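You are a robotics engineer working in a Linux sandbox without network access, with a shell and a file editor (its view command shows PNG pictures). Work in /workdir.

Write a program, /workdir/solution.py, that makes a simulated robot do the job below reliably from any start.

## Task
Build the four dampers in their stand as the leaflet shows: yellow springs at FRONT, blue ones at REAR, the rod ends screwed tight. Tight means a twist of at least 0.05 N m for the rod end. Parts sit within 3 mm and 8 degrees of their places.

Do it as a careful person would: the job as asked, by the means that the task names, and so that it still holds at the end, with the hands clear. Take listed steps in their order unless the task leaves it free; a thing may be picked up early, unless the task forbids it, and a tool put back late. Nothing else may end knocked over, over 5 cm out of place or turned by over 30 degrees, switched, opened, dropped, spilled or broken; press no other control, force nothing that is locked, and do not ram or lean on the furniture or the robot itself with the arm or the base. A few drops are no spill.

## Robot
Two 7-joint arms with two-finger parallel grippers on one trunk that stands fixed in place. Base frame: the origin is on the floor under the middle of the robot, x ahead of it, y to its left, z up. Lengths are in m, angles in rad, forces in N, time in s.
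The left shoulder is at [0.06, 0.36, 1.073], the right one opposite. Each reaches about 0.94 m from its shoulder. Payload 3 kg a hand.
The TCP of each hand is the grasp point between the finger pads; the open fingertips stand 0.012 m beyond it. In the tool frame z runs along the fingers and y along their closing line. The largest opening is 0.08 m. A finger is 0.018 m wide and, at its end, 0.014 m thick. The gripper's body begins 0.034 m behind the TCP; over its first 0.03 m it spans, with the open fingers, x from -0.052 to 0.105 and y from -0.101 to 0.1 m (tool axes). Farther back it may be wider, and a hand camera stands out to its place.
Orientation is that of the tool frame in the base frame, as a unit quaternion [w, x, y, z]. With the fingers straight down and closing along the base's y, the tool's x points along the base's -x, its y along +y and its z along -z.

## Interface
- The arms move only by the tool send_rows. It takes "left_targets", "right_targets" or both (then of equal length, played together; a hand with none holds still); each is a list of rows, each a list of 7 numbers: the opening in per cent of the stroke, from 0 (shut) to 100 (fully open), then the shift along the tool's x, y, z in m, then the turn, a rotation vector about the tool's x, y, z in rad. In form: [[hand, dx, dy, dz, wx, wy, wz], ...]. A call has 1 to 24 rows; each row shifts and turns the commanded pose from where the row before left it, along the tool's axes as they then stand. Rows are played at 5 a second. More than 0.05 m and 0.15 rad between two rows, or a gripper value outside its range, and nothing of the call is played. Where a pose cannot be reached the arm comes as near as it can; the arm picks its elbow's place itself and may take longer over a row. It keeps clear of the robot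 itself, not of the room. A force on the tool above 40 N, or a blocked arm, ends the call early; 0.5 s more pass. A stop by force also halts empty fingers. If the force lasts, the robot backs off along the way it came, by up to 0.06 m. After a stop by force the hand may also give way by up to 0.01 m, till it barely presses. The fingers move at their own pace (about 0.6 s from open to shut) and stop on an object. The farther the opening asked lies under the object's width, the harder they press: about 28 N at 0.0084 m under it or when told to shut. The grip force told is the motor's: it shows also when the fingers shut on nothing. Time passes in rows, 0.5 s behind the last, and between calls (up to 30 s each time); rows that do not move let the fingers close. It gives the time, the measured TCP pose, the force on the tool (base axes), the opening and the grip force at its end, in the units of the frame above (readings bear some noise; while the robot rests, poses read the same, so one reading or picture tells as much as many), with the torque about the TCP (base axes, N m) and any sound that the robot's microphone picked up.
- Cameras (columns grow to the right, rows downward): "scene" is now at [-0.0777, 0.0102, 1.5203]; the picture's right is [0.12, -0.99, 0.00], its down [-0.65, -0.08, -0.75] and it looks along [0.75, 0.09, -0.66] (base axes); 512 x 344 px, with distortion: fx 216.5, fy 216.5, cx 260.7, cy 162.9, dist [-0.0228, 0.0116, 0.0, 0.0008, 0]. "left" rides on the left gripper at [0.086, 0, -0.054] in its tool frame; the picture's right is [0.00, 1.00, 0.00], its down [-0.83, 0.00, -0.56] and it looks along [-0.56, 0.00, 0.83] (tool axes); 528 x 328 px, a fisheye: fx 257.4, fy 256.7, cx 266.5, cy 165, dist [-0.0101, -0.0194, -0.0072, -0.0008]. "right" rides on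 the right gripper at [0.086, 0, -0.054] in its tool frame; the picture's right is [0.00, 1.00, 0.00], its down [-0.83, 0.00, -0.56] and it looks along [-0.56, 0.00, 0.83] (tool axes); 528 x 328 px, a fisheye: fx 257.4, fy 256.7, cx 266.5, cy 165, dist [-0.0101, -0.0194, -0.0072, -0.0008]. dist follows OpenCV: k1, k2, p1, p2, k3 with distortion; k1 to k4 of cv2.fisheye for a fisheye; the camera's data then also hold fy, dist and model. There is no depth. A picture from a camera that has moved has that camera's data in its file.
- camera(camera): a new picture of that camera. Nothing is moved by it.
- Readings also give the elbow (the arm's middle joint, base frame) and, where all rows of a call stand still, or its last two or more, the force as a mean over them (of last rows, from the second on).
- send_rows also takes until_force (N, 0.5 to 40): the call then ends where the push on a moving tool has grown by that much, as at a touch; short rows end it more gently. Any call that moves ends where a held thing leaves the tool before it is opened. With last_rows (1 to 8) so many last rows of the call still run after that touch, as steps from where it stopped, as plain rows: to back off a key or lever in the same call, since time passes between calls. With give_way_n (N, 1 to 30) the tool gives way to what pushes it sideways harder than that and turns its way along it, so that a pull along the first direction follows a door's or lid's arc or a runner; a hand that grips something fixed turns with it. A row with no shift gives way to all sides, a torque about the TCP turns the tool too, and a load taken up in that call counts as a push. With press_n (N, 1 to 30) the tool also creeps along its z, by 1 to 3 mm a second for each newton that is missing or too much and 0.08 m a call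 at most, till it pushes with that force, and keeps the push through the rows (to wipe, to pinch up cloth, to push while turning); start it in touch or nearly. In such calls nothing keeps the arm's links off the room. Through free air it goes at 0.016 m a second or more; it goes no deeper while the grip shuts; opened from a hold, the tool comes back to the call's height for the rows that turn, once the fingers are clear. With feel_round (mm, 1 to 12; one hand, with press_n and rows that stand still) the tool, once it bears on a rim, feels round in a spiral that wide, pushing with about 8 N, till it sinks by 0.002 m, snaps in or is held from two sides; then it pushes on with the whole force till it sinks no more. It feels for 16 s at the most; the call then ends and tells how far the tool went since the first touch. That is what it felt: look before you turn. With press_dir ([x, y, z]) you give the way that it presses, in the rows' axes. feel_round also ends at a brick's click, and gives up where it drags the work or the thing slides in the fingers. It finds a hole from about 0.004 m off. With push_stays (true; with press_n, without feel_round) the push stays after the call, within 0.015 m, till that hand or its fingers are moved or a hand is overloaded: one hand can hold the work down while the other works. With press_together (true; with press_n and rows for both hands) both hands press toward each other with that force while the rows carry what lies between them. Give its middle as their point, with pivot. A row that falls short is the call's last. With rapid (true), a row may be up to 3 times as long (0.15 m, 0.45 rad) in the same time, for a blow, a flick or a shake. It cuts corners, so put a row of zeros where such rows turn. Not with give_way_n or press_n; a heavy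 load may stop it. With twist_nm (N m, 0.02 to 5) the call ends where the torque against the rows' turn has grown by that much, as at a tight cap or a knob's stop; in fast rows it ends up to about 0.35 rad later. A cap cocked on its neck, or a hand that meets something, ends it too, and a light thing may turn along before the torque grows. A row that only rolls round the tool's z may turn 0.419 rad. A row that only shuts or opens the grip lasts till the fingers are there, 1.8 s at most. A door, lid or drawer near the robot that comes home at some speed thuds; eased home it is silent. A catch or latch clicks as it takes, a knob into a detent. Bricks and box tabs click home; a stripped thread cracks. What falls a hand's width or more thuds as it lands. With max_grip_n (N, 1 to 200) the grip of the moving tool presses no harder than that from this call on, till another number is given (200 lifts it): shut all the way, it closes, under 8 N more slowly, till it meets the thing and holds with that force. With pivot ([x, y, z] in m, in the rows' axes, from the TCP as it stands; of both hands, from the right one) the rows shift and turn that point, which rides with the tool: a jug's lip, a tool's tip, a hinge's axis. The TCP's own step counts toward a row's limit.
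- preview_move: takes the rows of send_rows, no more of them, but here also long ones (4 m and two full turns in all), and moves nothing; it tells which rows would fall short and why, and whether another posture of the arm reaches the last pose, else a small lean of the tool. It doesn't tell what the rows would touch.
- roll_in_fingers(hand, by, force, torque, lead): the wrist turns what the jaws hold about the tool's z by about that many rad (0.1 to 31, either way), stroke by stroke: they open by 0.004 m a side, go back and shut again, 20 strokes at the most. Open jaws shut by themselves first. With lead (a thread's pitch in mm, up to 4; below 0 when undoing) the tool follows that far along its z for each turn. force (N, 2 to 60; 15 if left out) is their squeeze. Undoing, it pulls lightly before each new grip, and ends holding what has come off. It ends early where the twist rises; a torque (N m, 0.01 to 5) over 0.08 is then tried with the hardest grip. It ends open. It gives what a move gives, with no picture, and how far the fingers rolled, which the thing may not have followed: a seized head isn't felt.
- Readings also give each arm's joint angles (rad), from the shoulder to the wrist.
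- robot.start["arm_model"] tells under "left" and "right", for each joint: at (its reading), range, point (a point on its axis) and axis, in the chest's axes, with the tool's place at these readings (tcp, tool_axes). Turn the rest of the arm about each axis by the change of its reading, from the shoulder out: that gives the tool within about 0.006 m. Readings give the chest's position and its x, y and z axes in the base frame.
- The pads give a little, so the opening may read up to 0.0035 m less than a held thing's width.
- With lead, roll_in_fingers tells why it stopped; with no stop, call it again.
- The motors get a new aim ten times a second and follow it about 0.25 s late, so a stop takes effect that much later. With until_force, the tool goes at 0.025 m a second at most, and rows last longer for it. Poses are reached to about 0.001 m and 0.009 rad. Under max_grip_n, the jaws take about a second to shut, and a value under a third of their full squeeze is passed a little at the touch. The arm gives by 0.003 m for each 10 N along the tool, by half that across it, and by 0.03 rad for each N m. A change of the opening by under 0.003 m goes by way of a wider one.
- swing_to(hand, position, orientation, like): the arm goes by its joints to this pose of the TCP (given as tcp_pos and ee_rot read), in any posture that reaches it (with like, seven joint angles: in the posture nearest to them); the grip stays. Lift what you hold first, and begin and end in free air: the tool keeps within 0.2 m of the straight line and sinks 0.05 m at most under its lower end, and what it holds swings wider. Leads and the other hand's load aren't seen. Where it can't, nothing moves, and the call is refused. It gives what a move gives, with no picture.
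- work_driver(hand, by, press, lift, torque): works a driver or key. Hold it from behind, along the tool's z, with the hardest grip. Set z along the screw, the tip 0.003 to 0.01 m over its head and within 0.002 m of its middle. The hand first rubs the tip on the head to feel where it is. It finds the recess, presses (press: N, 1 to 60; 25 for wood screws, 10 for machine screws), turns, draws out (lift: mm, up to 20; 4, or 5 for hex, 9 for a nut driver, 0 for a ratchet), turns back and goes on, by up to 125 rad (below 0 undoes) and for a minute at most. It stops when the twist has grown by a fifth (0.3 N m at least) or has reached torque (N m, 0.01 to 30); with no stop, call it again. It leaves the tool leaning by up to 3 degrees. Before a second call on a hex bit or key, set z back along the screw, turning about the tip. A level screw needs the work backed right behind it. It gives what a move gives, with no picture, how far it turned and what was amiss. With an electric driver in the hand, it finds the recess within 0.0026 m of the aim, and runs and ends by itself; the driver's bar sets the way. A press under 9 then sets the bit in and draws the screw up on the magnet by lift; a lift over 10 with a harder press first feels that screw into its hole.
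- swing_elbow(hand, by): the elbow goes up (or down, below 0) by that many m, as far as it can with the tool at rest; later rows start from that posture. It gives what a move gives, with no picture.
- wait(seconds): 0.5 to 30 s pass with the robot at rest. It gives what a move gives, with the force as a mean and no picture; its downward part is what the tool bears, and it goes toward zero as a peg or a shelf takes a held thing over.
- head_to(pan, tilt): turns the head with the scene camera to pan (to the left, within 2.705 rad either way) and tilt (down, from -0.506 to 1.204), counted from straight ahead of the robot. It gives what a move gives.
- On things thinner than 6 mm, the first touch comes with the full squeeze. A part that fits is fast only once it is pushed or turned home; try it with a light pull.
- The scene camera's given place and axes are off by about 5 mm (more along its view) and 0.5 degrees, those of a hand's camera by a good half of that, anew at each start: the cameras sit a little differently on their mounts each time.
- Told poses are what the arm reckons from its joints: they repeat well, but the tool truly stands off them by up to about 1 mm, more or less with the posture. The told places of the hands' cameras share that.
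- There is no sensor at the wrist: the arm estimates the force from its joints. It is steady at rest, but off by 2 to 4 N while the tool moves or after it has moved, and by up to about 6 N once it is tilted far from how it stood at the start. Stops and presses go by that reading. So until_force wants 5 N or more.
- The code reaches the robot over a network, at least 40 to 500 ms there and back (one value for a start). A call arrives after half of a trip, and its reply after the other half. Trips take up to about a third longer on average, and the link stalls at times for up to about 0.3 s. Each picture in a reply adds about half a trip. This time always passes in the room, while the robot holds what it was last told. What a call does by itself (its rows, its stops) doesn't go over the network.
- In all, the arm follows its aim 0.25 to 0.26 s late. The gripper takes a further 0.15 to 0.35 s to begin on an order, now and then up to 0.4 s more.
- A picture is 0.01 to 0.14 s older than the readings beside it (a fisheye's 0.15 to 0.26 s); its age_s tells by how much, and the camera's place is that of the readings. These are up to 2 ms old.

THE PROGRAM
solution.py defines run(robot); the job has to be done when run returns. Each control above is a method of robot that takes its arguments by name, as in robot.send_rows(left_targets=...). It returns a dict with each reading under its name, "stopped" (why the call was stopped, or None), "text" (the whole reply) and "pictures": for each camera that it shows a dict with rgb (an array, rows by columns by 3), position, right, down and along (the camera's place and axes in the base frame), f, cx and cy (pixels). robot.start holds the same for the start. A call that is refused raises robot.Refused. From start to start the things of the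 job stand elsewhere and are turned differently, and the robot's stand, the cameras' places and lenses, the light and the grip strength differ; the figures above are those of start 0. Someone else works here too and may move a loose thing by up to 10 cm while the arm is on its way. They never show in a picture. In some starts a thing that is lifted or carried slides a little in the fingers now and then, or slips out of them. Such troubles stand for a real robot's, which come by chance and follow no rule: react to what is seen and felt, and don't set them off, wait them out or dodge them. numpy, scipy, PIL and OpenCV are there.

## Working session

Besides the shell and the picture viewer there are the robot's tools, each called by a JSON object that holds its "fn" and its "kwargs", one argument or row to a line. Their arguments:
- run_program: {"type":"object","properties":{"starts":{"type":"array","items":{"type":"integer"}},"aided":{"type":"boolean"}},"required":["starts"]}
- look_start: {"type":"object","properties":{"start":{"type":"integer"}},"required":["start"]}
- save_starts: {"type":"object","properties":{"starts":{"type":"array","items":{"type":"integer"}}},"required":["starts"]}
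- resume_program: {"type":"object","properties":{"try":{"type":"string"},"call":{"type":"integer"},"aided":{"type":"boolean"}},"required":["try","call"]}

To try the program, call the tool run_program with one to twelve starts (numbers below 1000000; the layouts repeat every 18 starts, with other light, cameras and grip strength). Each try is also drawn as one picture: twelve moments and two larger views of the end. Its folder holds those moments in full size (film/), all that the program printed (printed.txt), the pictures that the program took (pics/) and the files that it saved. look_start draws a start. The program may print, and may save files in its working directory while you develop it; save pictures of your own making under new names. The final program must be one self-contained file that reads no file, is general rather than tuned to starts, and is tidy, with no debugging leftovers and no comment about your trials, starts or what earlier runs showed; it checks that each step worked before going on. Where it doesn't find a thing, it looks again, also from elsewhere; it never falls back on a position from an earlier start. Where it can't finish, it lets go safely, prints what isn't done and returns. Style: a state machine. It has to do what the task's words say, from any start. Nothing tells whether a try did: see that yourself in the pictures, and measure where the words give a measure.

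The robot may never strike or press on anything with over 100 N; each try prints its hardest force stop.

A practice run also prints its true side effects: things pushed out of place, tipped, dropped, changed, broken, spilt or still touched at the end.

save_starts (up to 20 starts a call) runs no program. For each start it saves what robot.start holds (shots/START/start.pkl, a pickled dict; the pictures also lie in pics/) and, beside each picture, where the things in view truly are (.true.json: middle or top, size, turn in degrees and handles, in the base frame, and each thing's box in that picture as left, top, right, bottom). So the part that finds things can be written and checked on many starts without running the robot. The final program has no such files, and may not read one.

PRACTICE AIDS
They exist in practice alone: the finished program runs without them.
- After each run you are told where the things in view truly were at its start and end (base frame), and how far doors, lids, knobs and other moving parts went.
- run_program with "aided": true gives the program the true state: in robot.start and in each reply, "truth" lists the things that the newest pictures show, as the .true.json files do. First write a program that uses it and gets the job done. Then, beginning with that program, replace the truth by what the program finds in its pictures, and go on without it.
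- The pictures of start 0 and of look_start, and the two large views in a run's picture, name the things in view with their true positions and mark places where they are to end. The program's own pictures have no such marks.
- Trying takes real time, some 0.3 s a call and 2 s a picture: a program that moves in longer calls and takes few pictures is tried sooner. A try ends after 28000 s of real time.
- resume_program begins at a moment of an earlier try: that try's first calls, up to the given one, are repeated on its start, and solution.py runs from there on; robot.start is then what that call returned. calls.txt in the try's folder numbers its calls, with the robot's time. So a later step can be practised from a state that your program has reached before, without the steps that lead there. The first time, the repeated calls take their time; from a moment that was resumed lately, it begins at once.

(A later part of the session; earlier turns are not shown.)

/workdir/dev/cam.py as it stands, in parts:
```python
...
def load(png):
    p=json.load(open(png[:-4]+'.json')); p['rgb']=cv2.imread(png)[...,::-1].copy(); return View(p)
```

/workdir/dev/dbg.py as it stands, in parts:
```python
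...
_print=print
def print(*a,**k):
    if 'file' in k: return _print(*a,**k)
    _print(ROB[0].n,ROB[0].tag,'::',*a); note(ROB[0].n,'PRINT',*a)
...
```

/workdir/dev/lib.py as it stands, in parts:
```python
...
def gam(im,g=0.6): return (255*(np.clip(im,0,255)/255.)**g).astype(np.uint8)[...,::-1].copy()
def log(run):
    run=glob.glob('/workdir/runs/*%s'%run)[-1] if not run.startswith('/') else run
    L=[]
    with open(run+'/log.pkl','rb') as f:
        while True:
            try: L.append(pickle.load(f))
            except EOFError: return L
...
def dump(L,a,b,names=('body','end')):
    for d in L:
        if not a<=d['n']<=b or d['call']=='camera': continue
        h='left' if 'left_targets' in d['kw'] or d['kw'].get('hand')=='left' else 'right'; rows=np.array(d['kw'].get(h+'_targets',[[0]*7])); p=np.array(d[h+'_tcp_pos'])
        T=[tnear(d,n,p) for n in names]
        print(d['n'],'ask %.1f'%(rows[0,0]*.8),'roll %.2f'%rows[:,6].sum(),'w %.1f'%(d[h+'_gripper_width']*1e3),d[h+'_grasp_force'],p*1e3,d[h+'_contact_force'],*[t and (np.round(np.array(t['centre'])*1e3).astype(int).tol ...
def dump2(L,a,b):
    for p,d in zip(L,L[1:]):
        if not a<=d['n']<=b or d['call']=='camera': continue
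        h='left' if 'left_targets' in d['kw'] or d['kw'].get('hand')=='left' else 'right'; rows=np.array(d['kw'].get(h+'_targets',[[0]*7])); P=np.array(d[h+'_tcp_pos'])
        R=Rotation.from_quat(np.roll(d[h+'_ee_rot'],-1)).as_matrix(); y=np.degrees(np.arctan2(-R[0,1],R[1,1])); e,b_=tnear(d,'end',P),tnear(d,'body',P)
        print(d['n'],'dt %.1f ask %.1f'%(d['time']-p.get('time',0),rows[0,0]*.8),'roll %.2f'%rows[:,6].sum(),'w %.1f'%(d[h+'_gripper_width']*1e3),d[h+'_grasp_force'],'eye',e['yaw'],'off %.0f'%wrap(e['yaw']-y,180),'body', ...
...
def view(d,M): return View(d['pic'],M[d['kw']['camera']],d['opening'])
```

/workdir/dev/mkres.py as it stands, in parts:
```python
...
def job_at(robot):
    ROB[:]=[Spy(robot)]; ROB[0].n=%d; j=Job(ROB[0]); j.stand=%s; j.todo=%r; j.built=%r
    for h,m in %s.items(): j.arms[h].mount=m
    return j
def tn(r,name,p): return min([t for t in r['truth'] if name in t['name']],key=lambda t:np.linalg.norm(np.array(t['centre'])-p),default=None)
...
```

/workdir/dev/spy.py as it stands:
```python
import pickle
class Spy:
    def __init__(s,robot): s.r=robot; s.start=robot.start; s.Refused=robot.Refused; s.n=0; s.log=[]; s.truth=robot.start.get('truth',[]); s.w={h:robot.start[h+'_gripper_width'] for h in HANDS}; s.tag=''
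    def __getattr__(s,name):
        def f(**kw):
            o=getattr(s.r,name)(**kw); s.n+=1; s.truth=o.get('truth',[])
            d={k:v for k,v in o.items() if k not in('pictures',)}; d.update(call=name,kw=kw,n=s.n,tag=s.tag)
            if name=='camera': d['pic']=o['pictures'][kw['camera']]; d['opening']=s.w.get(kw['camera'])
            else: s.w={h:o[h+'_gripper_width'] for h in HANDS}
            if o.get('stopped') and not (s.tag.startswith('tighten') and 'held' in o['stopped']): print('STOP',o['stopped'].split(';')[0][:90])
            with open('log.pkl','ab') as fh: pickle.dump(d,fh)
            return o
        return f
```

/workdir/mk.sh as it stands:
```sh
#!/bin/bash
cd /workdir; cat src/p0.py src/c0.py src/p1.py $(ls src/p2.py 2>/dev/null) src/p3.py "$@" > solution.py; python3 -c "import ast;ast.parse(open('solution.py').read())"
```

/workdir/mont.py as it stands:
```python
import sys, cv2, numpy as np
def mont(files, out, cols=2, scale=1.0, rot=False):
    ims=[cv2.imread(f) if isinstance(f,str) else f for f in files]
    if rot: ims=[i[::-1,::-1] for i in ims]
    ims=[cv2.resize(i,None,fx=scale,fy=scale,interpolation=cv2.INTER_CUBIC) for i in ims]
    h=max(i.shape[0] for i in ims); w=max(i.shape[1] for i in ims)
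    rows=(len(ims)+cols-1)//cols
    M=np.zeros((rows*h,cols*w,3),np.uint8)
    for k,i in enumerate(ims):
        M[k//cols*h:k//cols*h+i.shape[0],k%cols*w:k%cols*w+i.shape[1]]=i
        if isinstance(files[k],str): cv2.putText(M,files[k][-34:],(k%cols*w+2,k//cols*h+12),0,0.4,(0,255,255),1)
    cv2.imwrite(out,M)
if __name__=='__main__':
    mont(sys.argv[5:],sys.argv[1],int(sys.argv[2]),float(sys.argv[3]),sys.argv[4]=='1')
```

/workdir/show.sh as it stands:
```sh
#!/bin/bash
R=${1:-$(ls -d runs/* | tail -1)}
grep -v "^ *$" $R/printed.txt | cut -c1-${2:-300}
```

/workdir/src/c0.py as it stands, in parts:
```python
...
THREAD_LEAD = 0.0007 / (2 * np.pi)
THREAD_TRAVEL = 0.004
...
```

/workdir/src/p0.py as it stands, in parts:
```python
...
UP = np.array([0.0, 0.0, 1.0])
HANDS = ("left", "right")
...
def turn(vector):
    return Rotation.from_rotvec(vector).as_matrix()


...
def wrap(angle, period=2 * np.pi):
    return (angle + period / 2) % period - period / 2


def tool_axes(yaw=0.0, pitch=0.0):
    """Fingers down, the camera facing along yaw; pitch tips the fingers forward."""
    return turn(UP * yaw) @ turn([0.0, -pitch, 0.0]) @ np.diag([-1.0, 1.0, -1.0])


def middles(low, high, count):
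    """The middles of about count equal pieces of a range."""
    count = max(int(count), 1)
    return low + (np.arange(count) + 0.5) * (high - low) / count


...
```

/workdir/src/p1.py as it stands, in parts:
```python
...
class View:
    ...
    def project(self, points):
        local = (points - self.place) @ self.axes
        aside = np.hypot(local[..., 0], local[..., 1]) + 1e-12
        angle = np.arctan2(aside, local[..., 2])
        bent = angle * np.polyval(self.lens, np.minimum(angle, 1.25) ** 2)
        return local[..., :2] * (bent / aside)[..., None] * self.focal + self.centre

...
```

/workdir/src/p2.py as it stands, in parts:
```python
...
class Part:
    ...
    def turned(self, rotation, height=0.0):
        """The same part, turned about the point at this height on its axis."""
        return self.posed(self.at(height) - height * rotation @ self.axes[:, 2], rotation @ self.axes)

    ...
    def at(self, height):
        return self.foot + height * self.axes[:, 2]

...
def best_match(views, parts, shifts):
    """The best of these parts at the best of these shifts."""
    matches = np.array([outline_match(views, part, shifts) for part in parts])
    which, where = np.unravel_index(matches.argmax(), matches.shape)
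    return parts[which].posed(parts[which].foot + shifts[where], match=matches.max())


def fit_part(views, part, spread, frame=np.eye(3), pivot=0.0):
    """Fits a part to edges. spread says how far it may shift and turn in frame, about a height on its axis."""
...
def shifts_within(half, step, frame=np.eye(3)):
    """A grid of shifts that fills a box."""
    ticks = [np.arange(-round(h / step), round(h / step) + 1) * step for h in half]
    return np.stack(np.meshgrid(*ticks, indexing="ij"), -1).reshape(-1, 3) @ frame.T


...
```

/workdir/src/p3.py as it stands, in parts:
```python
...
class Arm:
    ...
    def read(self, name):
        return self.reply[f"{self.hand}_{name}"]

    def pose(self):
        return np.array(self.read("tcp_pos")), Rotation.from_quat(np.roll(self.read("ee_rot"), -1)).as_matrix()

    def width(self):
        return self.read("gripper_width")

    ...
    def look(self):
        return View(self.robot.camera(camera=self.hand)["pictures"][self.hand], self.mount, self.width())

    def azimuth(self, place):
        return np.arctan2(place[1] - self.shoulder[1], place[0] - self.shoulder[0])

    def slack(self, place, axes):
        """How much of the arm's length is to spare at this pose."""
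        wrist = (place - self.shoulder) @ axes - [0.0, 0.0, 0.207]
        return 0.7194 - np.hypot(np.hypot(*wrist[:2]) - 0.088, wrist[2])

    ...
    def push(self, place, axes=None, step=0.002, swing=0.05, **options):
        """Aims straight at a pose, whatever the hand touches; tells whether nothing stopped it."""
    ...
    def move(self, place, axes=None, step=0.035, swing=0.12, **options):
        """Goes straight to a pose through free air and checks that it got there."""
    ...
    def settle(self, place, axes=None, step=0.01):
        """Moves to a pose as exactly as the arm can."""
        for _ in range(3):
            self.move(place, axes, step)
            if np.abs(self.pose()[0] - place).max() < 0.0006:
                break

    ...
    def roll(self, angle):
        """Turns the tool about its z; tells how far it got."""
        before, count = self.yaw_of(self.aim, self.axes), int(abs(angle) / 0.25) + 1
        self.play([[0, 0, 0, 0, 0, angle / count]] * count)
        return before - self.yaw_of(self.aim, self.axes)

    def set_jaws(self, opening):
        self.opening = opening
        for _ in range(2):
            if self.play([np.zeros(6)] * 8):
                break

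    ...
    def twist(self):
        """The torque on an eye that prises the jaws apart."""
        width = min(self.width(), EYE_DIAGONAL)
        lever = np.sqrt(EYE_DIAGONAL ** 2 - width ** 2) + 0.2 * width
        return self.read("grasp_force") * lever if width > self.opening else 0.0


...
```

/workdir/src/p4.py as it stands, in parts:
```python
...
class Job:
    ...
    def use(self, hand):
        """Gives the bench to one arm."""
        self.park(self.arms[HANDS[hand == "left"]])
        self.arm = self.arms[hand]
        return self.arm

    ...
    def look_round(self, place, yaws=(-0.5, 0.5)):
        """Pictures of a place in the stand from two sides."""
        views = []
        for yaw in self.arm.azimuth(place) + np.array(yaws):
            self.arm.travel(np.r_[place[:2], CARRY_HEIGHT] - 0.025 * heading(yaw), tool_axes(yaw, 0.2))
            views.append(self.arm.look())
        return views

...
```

View /workdir/tmp/a.png

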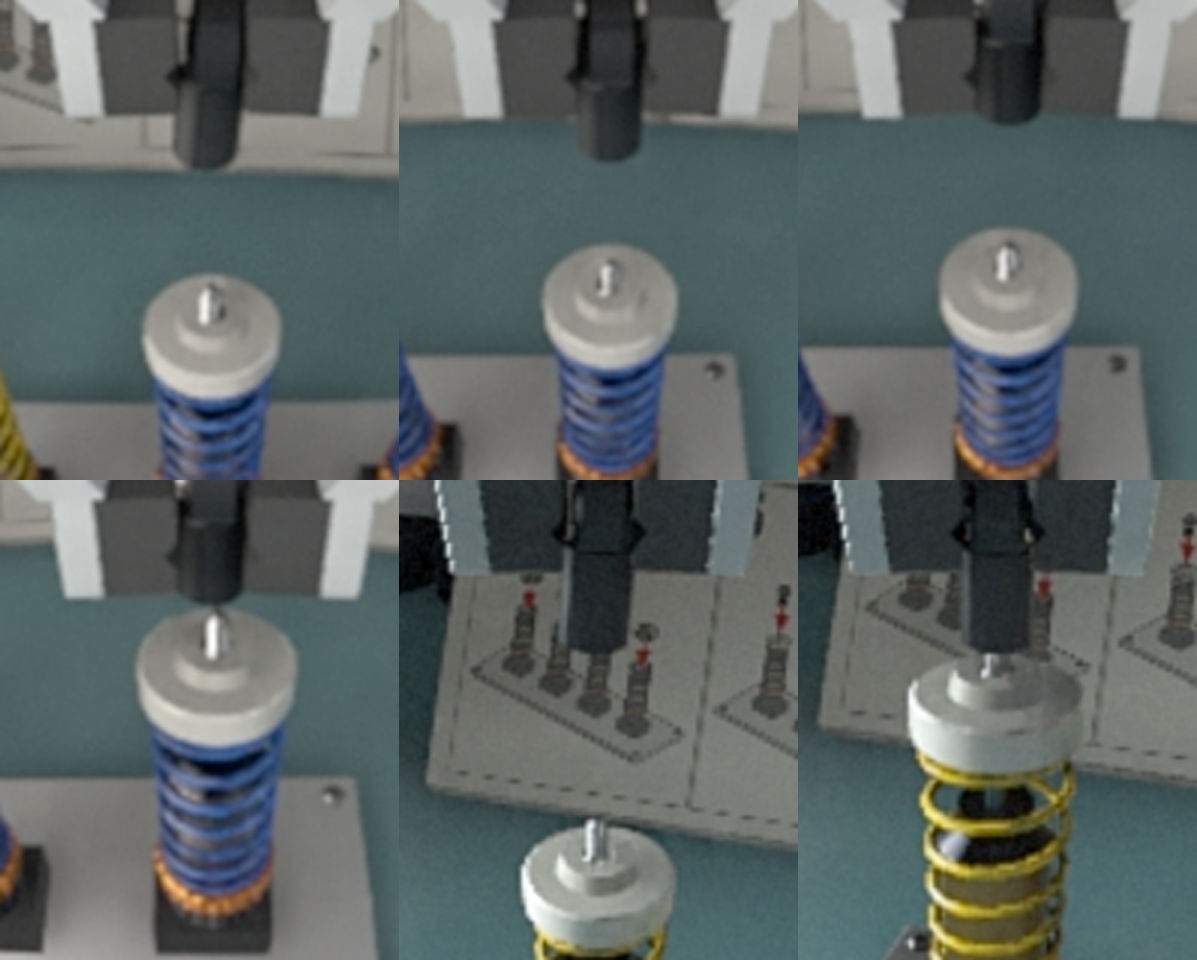

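```bash
cd /workdir && cat > /tmp/a.py <<'E'
exec(open('dev/lib.py').read())
for run in ('022_start1','022_start2','024_start1','024_start2','025_start1'):
    try: L=log(run)
    except Exception as e: print(run,e); continue
    if isinstance(L[0],list): L=L[0]
    print(run,len(L)); prev=None
    for d in L:
        if d.get('stopped') and 'held' in d['stopped'] and not 'screw' in d.get('tag',''):
            h='left' if 'left_targets' in d['kw'] else 'right'
            print('  ',d['n'],d.get('tag'),d['time'],h,np.array(prev[h+'_tcp_pos'])*1e3,np.array(d[h+'_tcp_pos'])*1e3,'w',prev[h+'_gripper_width'],d[h+'_gripper_width'])
        if 'time' in d: prev=d
E
python3 /tmp/a.py | cut -c1-200 | head -40; python3 -c "
import pickle,numpy as np,glob
s=pickle.load(open(glob.glob('/workdir/shots/*/start.pkl')[0],'rb'))
for h in ('left',):
  m=s['arm_model'][h]; print(m)
"
```

```text
022_start1 309
   144 carry spring 3 246.4 left [655.9 202.4 794.3] [656.  202.6 825.1] w 0.0236 0.0
022_start2 309
   146 carry spring 3 201.1 left [702.5 276.4 929.7] [743.7  55.9 928.8] w 0.0235 0.0
024_start1 649
   117 carry body 0 194.2 left [819.8 190.3 810.9] [819.8 190.3 840.3] w 0.017 0.0096
   136 carry spring 1 224.1 left [733.2 308.9 930.1] [733.5 307.6 929.8] w 0.0174 0.0174
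024_start2 602
   79 carry body 1 110.4 left [863.4 285.2 812.1] [863.2 285.2 842.1] w 0.0168 0.0099
025_start1 [Errno 2] No such file or directory: '/workdir/runs/025_start1/log.pkl'
{'at': [-0.00489, -0.19251, 0.08046, 2.28865, 0.01763, 1.04545, 0.06423], 'range': [[-2.86234, 2.86234], [-1.72788, 1.72788], [-2.86234, 2.86234], [0.10472, 3.03687], [-2.86234, 2.86234], [-0.57596, 3.12414], [-3.64774, 2.07694]], 'point': [[0.06, 0.36, 0.0], [0.06, 0.36, 0.0], [-0.0005, 0.3597, 0.3102], [0.0803, 0.3535, 0.3259], [0.4529, 0.3277, 0.2045], [0.4529, 0.3277, 0.2045], [0.5407, 0.322, 0.0975]], 'axis': [[0.0, 0.0, -1.0], [-0.0049, 1.0, 0.0], [0.1914, 0.0009, -0.9815], [0.074, 0.9971, 0.0154], [-0.8631, 0.0563, 0.5019], [0.0651, 0.9979, 0.0001], [0.0005, -0.0001, 1.0]], 'slides': [False, False, False, False, False, False, False], 'tcp': [0.5406, 0.322, -0.0025], 'tool_axes': [[-1.0, 0.001, 0.0005], [0.001, 1.0, 0.0001], [-0.0005, 0.0001, -1.0]]}
```

```bash
cd /workdir && python3 dev/mkres.py 034_start7 417
cat > dev/x5.py <<'E'
def tighten(self,socket,gap):
    self.robot.tag='tighten %d'%socket
    top = self.seat("rod end", socket).at(0.03)
    arm = self.use(max(HANDS, key=lambda hand: self.arms[hand].slack(top, tool_axes())))
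    views = self.look_round(top)
    seat = self.seat("rod end", socket, views[-1])
    end = best_match(views, [seat.turned(turn(UP * yaw)) for yaw in middles(0, np.pi, 24)],shifts_within((0.001, 0.001, 0.003), 0.0005) - UP * 0.002)
    end = fit_part(views, end, np.array([0.0005, 0.0005, 0.001, 0.005, 0.005, 0.1]))
    eye=end.yaw(); first = arm.azimuth(top) + np.pi / 2; last = first - np.pi - 0.3
    sunk = np.clip(seat.foot[2] - end.foot[2], 0, THREAD_TRAVEL)
    o=[]
    for g in (0.0115,0.0115,0.0095,0.0095,gap): arm.set_jaws(0.003); arm.set_jaws(g); o.append('%.1f>%.1f'%(g*1e3,arm.width()*1e3))
    _print(socket,arm.hand,*o)
    for _ in range(20):
        yaw = first + 0.2 - (first + 0.2 - eye) % np.pi
        place = seat.at(0.029 - min(sunk, THREAD_TRAVEL))
        arm.move(place + UP * 0.012, tool_axes(yaw), swing=0.14); arm.settle(place+UP*0.012)
        if _%4==0: arm.look()
        arm.push(place, step=0.003); e=tn(arm.reply,'end',top); o=['lag %.1f off %d'%((arm.pose()[0]-place)[2]*1e3,wrap(e['yaw']-np.degrees(yaw),180)),(e['centre']-arm.pose()[0])[:2]*1e3]
        while yaw > last + 0.05 and arm.twist() < 0.08 and arm.width() < 0.013:
            angle = arm.roll(min(0.1 if arm.twist() > 0.05 else 0.25 if arm.twist() > 0.025 else 0.7, yaw - last))
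            yaw, sunk = yaw - angle, sunk + angle * THREAD_LEAD; o.append('%.1f/%.1f'%(arm.width()*1e3,arm.read('grasp_force')))
        reached = arm.twist() >= 0.08 or arm.width() >= 0.013
        for _ in range(12):
            if arm.read("grasp_force") < 1.5: break
            yaw -= arm.roll(-0.1); o.append('<%.1f/%.1f%s'%(arm.width()*1e3,arm.read('grasp_force'),'S' if arm.reply['stopped'] else ''))
        eye = yaw + 0.25
        arm.move(place, tool_axes(eye))
        arm.move(place + UP * 0.012, step=0.004)
        b=tn(arm.reply,'body',top); _print(self.robot.n,*o,'tilt',b['tilt'])
        if reached or b['tilt']>4: return
def run(robot):
    j=job_at(robot)
    for s,g in ((3,0.0095),(2,0.0092)): tighten(j,s,g)
    _print(' '*3000)
E
./mk.sh src/p4.py dev/spy.py dev/dbg.py tmp/res.py dev/x5.py
```

```text
(no output)
```

{"fn": "resume_program", "kwargs": {
  "try": "034_start7",
  "call": 417,
  "aided": true
}}

```text
start 7: the program ran to its end; ended at 1258 s after 311 calls; force stops 0; side effects: none; picture: runs/036_start7/film.png
truly, at the start (base frame, m): damper body middle [0.75, 0.404, 0.793], turned -83.0 degrees; damper spring middle [0.635, 0.328, 0.778], turned -105.0 degrees; spring cup middle [0.707, -0.116, 0.758], turned -67.0 degrees; damper body middle [0.756, 0.36, 0.793], turned -83.0 degrees; damper spring middle [0.612, 0.244, 0.778], turned -105.0 degrees; spring cup middle [0.724, -0.157, 0.758], turned -67.0 degrees; damper body middle [0.761, 0.317, 0.793], turned -83.0 degrees; damper spring middle [0.6, 0.201, 0.778], turned -105.0 degrees; spring cup middle [0.741, -0.197, 0.758], turned -67.0 degrees; damper body middle [0.766, 0.273, 0.793], turned -83.0 degrees; damper spring middle [0.623, 0.286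, 0.778], turned -105.0 degrees; spring cup middle [0.758, -0.238, 0.758], turned -67.0 degrees; rod end middle [0.666, -0.133, 0.765], turned -67.0 degrees; rod end middle [0.683, -0.174, 0.765], turned -67.0 degrees; rod end middle [0.7, -0.214, 0.765], turned -67.0 degrees; rod end middle [0.717, -0.255, 0.765], turned -67.0 degrees
truly, at the end (base frame, m): damper body middle [0.765, -0.049, 0.797], turned -92.0 degrees; damper spring middle [0.765, 0.119, 0.804], turned -130.0 degrees; spring cup middle [0.765, 0.063, 0.832], turned -17.0 degrees; damper body middle [0.765, 0.007, 0.797], turned -94.0 degrees; damper spring middle [0.765, 0.063, 0.804], turned -127.0 degrees; spring cup middle [0.765, -0.049, 0.832], turned -64.0 degrees; damper body middle [0.765, 0.063, 0.797], turned -90.0 degrees; damper spring middle [0.765, -0.05, 0.804], turned -99.0 degrees; spring cup middle [0.765, 0.007, 0.832], turned -24.0 degrees; damper body middle [0.765, 0.119, 0.797], turned -90.0 degrees; damper spring middle [0.764, 0.007, 0.804], turned -80.0 degrees; spring cup middle [0.765, 0.119, 0.832], turned -22.0 degrees; rod end middle [0.765, -0.049, 0.852], turned -38.0 degrees; rod end middle [0.765, 0.007, 0.852], turned -45.0 degrees; rod end middle [0.765, 0.063, 0.856], turned 1.0 degrees; rod end middle [0.765, 0.119, 0.856], turned 20.0 degrees
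```

```bash
cd /workdir && ./show.sh
```

```text
3 right 11.5>11.6 11.5>11.0 9.5>10.3 9.5>8.9 9.5>10.1
440 lag 0.1 off 3 [ 0.2 -0.5] 9.3/0.0 9.7/0.7 tilt 0
450 lag 0.1 off -1 [ 0.2 -0.9] 9.7/0.6 9.7/0.7 9.7/0.8 9.7/0.7 9.7/0.5 tilt 0
460 lag -0.5 off 0 [ 0.1 -1.1] 9.7/0.9 9.7/0.6 9.7/0.9 9.7/1.0 9.7/0.4 tilt 0
470 lag -0.1 off 0 [ 0.3 -0.9] 9.7/0.2 9.7/1.1 9.7/0.6 9.7/0.7 9.7/0.3 tilt 0
481 lag 0.2 off -1 [ 0.1 -1. ] 9.7/0.8 9.7/0.6 9.7/0.5 9.7/0.7 9.7/1.0 tilt 0
491 lag 0.4 off 0 [ 0.7 -1.5] 9.7/1.1 9.7/1.0 9.7/0.5 9.7/0.6 9.7/1.1 tilt 0
501 lag 0.0 off 0 [ 0.3 -1.2] 9.7/1.0 9.7/0.4 9.7/0.8 9.7/0.9 9.7/0.6 tilt 0
511 lag 0.2 off 0 [ 0.6 -1.2] 9.7/1.1 9.7/0.5 9.7/0.8 9.7/1.1 9.7/0.7 tilt 0
522 lag 0.1 off 0 [ 0.2 -1.9] 9.7/0.6 9.7/1.2 9.7/0.9 9.7/0.4 9.7/1.1 tilt 0
532 lag 0.1 off 0 [ 0.2 -1.1] 9.7/0.6 9.7/0.6 9.7/1.1 9.7/1.2 9.7/0.7 tilt 0
542 lag -0.8 off 0 [ 0.4 -0.8] 9.7/0.6 9.7/0.7 9.7/0.7 9.7/0.7 9.7/0.5 tilt 0
552 lag 0.0 off 0 [-0.3 -0.7] 9.7/0.4 9.7/0.1 9.7/1.1 9.7/0.3 9.7/1.0 tilt 0
569 lag -0.7 off 0 [-0.2 -0.9] 9.7/0.4 9.7/0.9 10.3/1.7 11.0/4.4 11.2/5.1 11.2/7.3 <10.6/5.5 <10.1/4.1 <8.9/0.1S tilt 0
2 left 11.5>11.2 11.5>11.6 9.5>10.3 9.5>8.9 9.2>8.4
596 lag 9.4 off -4 [-0.2  0.2] 8.4/0.2 8.4/0.2 8.2/0.0 8.4/0.1 tilt 0
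606 lag -0.7 off -5 [-1.1 -0.3] 8.6/0.2 8.6/0.5 8.6/0.3 8.6/0.6 8.6/0.6 tilt 0
616 lag 0.3 off -5 [-1.4 -0.6] 8.6/0.6 8.6/0.8 8.6/0.4 8.6/1.2 8.6/0.6 tilt 0
626 lag -0.0 off -5 [-0.7 -0.5] 8.6/0.5 8.6/0.3 8.6/0.2 8.6/0.5 8.6/0.1 tilt 0
638 lag 0.3 off -5 [-0.3 -0.4] 8.6/0.2 8.6/0.5 8.6/0.7 8.6/0.5 8.6/0.1 tilt 0
648 lag 0.1 off -5 [-0.6 -0.7] 8.6/0.8 8.6/1.0 8.6/1.0 8.6/1.0 8.6/1.1 tilt 0
658 lag 0.3 off -5 [-1.  -0.7] 8.6/0.1 8.6/1.0 8.6/0.4 8.6/0.6 8.6/0.6 tilt 0
668 lag 0.8 off -5 [-0.7 -0.9] 8.6/0.7 8.6/0.9 8.6/0.8 8.6/0.1 8.6/0.2 tilt 0
679 lag -0.0 off -5 [-0.4 -0.7] 8.6/0.6 8.6/0.7 8.6/0.3 8.6/0.4 8.6/1.1 tilt 0
689 lag -0.3 off -5 [-0.7 -0.7] 8.6/0.3 8.6/0.6 8.6/0.7 8.6/0.4 8.6/0.8 tilt 0
699 lag -0.5 off -5 [-0.4 -0.8] 8.6/0.8 8.6/0.5 8.6/0.3 8.6/0.5 8.6/0.9 tilt 0
709 lag -0.3 off -5 [-0.6 -0.9] 8.6/0.6 8.6/0.8 8.6/1.1 8.6/0.8 8.6/0.6 tilt 0
728 lag 0.4 off -5 [-0.6 -0.6] 8.7/1.5 9.5/3.1 9.7/3.9 10.1/4.3 10.3/4.9 10.4/5.4 10.6/5.3 10.8/6.0 11.0/7.7 <10.6/5.9 <10.1/4.6 <9.1/2.1S <8.4/0.4 tilt 0
```

```bash
cd /workdir && cat > /tmp/a.py <<'E'
exec(open('dev/lib.py').read())
L=log('036_start7')
dump(L,586,592); print([d['stopped'] for d in L if 586<d['n']<596 and d.get('stopped')])
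dump2(L,435,440);dump2(L,556,569); dump2(L,718,728)
E
python3 /tmp/a.py | cut -c1-200|sed 's/ tz [-0-9.]*//'
```

```text
586 ask 9.2 roll -0.04 w 8.4 0.0 [765.6   8.3 884.2] [-0.3, 1.5, 0.8] ([765, 7, 797], -90.0, 0) ([765, 7, 856], 0.0, 0) 
587 ask 9.2 roll 0.00 w 8.4 0.0 [765.5   7.4 884.6] [-1.9, 0.8, -0.2] ([765, 7, 797], -90.0, 0) ([765, 7, 856], 0.0, 0) 
588 ask 9.2 roll 0.00 w 8.4 0.1 [765.5   7.5 883.4] [-2.2, 0.4, 1.2] ([765, 7, 797], -90.0, 0) ([765, 7, 856], 0.0, 0) 
590 ask 9.2 roll 0.00 w 8.4 0.0 [767.2   6.8 881.3] [-3.0, 0.0, 14.0] ([766, 7, 798], -90.0, 1) ([767, 7, 856], 0.0, 1) 
591 ask 9.2 roll 0.70 w 8.4 0.2 [767.    6.8 881.1] [-1.9, 1.9, 11.8] ([766, 7, 798], -90.0, 1) ([767, 7, 856], -41.0, 2) 
592 ask 9.2 roll 0.70 w 8.4 0.2 [767.1   6.5 881. ] [-1.8, 0.7, 12.1] ([766, 7, 798], -90.0, 2) ([767, 6, 856], -81.0, 2) 
[]
436 dt 758.0 ask 9.5 roll 0.00 w 10.1 0.1 eye 1.0 off 3 body -90.0 0 
437 dt 1.9 ask 9.5 roll 0.70 w 9.3 0.0 eye -43.0 off -1 body -92.0 0 
438 dt 1.3 ask 9.5 roll 0.70 w 9.7 0.7 eye -70.0 off 13 body -96.0 0 
439 dt 1.4 ask 9.5 roll -0.25 w 9.3 0.1 eye -69.0 off -1 body -95.0 0 
440 dt 1.7 ask 9.5 roll 0.00 w 9.3 0.2 eye -69.0 off -1 body -95.0 0 
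556 dt 1.1 ask 9.5 roll 0.00 w 9.3 0.2 eye 110.0 off -1 body -95.0 0 
558 dt 970.4 ask 9.5 roll 0.00 w 9.3 0.0 eye 110.0 off -1 body -95.0 0 
559 dt 1.3 ask 9.5 roll 0.70 w 9.7 0.4 eye 83.0 off 13 body -95.0 0 
560 dt 1.2 ask 9.5 roll 0.70 w 9.7 0.9 eye 44.0 off 14 body -96.0 0 
561 dt 1.3 ask 9.5 roll 0.70 w 10.3 1.7 eye 9.0 off 18 body -96.0 1 
562 dt 1.4 ask 9.5 roll 0.70 w 11.0 4.4 eye -23.0 off 26 body -97.0 0 
563 dt 0.9 ask 9.5 roll 0.10 w 11.2 5.1 eye -28.0 off 27 body -97.0 0 
564 dt 1.5 ask 9.5 roll 0.10 w 11.2 7.3 eye -32.0 off 29 body -97.0 0 
565 dt 0.9 ask 9.5 roll -0.10 w 10.6 5.5 eye -31.0 off 24 body -96.0 0 
566 dt 0.9 ask 9.5 roll -0.10 w 10.1 4.1 eye -31.0 off 19 body -96.0 0 
567 dt 1.2 ask 9.5 roll -0.10 w 8.9 0.1 eye -42.0 off 2 body -95.0 0 STOP
568 dt 1.5 ask 9.5 roll -0.25 w 8.9 0.1 eye -38.0 off -9 body -92.0 0 
569 dt 1.6 ask 9.5 roll 0.00 w 8.9 0.0 eye -38.0 off -9 body -92.0 0 
718 dt 0.8 ask 9.2 roll 0.10 w 10.3 4.9 eye -34.0 off 20 body -98.0 0 
719 dt 0.9 ask 9.2 roll 0.10 w 10.4 5.4 eye -38.0 off 21 body -98.0 1 
720 dt 0.9 ask 9.2 roll 0.10 w 10.6 5.3 eye -41.0 off 25 body -98.0 1 
721 dt 0.8 ask 9.2 roll 0.10 w 10.8 6.0 eye -45.0 off 26 body -98.0 0 
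722 dt 0.9 ask 9.2 roll 0.10 w 11.0 7.7 eye -49.0 off 28 body -98.0 0 
723 dt 0.8 ask 9.2 roll -0.10 w 10.6 5.9 eye -47.0 off 24 body -96.0 0 
724 dt 0.9 ask 9.2 roll -0.10 w 10.1 4.6 eye -47.0 off 19 body -96.0 0 
725 dt 1.3 ask 9.2 roll -0.10 w 9.1 2.1 eye -47.0 off 13 body -96.0 0 STOP
726 dt 0.9 ask 9.2 roll -0.10 w 8.4 0.4 eye -47.0 off 7 body -96.0 0 
727 dt 1.5 ask 9.2 roll -0.25 w 8.4 0.0 eye -45.0 off -5 body -94.0 0 
728 dt 1.6 ask 9.2 roll 0.00 w 8.4 0.0 eye -45.0 off -5 body -94.0 0 
```

```bash
cd /workdir && cat > /tmp/a.py <<'E'
exec(open('dev/lib.py').read())
L=log('034_start7'); S=[]
with open('runs/034_start7/states.pkl','rb') as f:
    for i in range(4): s=pickle.load(f)
C=[d for d in L if d['call']=='camera']
st=s['stand']['right']; ims=[]
g=np.stack(np.meshgrid(np.arange(.05,-.05,-.0004),np.arange(.13,-.13,-.0004),[-.013],indexing='ij'),-1)[:,:,0]@turn(UP*st[3]).T+st[:3]
for d in C[3:6]:
    v=view(d,s['mount']); ims.append(gam(cv2.remap(v.image,v.project(g).astype(np.float32),None,cv2.INTER_CUBIC)))
a=np.vstack(ims)
d=[d for d in C if d['tag']=='pick_part blue spring 2'][0]; e=[d for d in C if d['tag']=='pick_part rod end 3'][0]
b=np.vstack([gam(x['pic']['rgb'].astype(float))[::-1,::-1] for x in (d,e)]); b=cv2.resize(b,None,fx=len(a)/len(b),fy=len(a)/len(b))
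cv2.imwrite('tmp/a.png',np.hstack([a,b]))
P=[]
for f in glob.glob('shots/*/pics/*.true.json')+glob.glob('shots/*/*.true.json'):
    j=json.load(open(f)); j=j if isinstance(j,list) else j.get('things',j)
    P+=[(t.get('centre') or t.get('middle'))[:2] for t in j]
P=np.array(P); print(len(P),np.sort(P[:,1][P[:,1]>0.035])[:3],np.sort(P[:,1][P[:,1]<0.035])[-3:],P.min(0),P.max(0))
E
python3 /tmp/a.py
```

```text
864 [0.11 0.11 0.11] [-0.06 -0.06 -0.06] [ 0.6  -0.35] [0.9  0.43]
```

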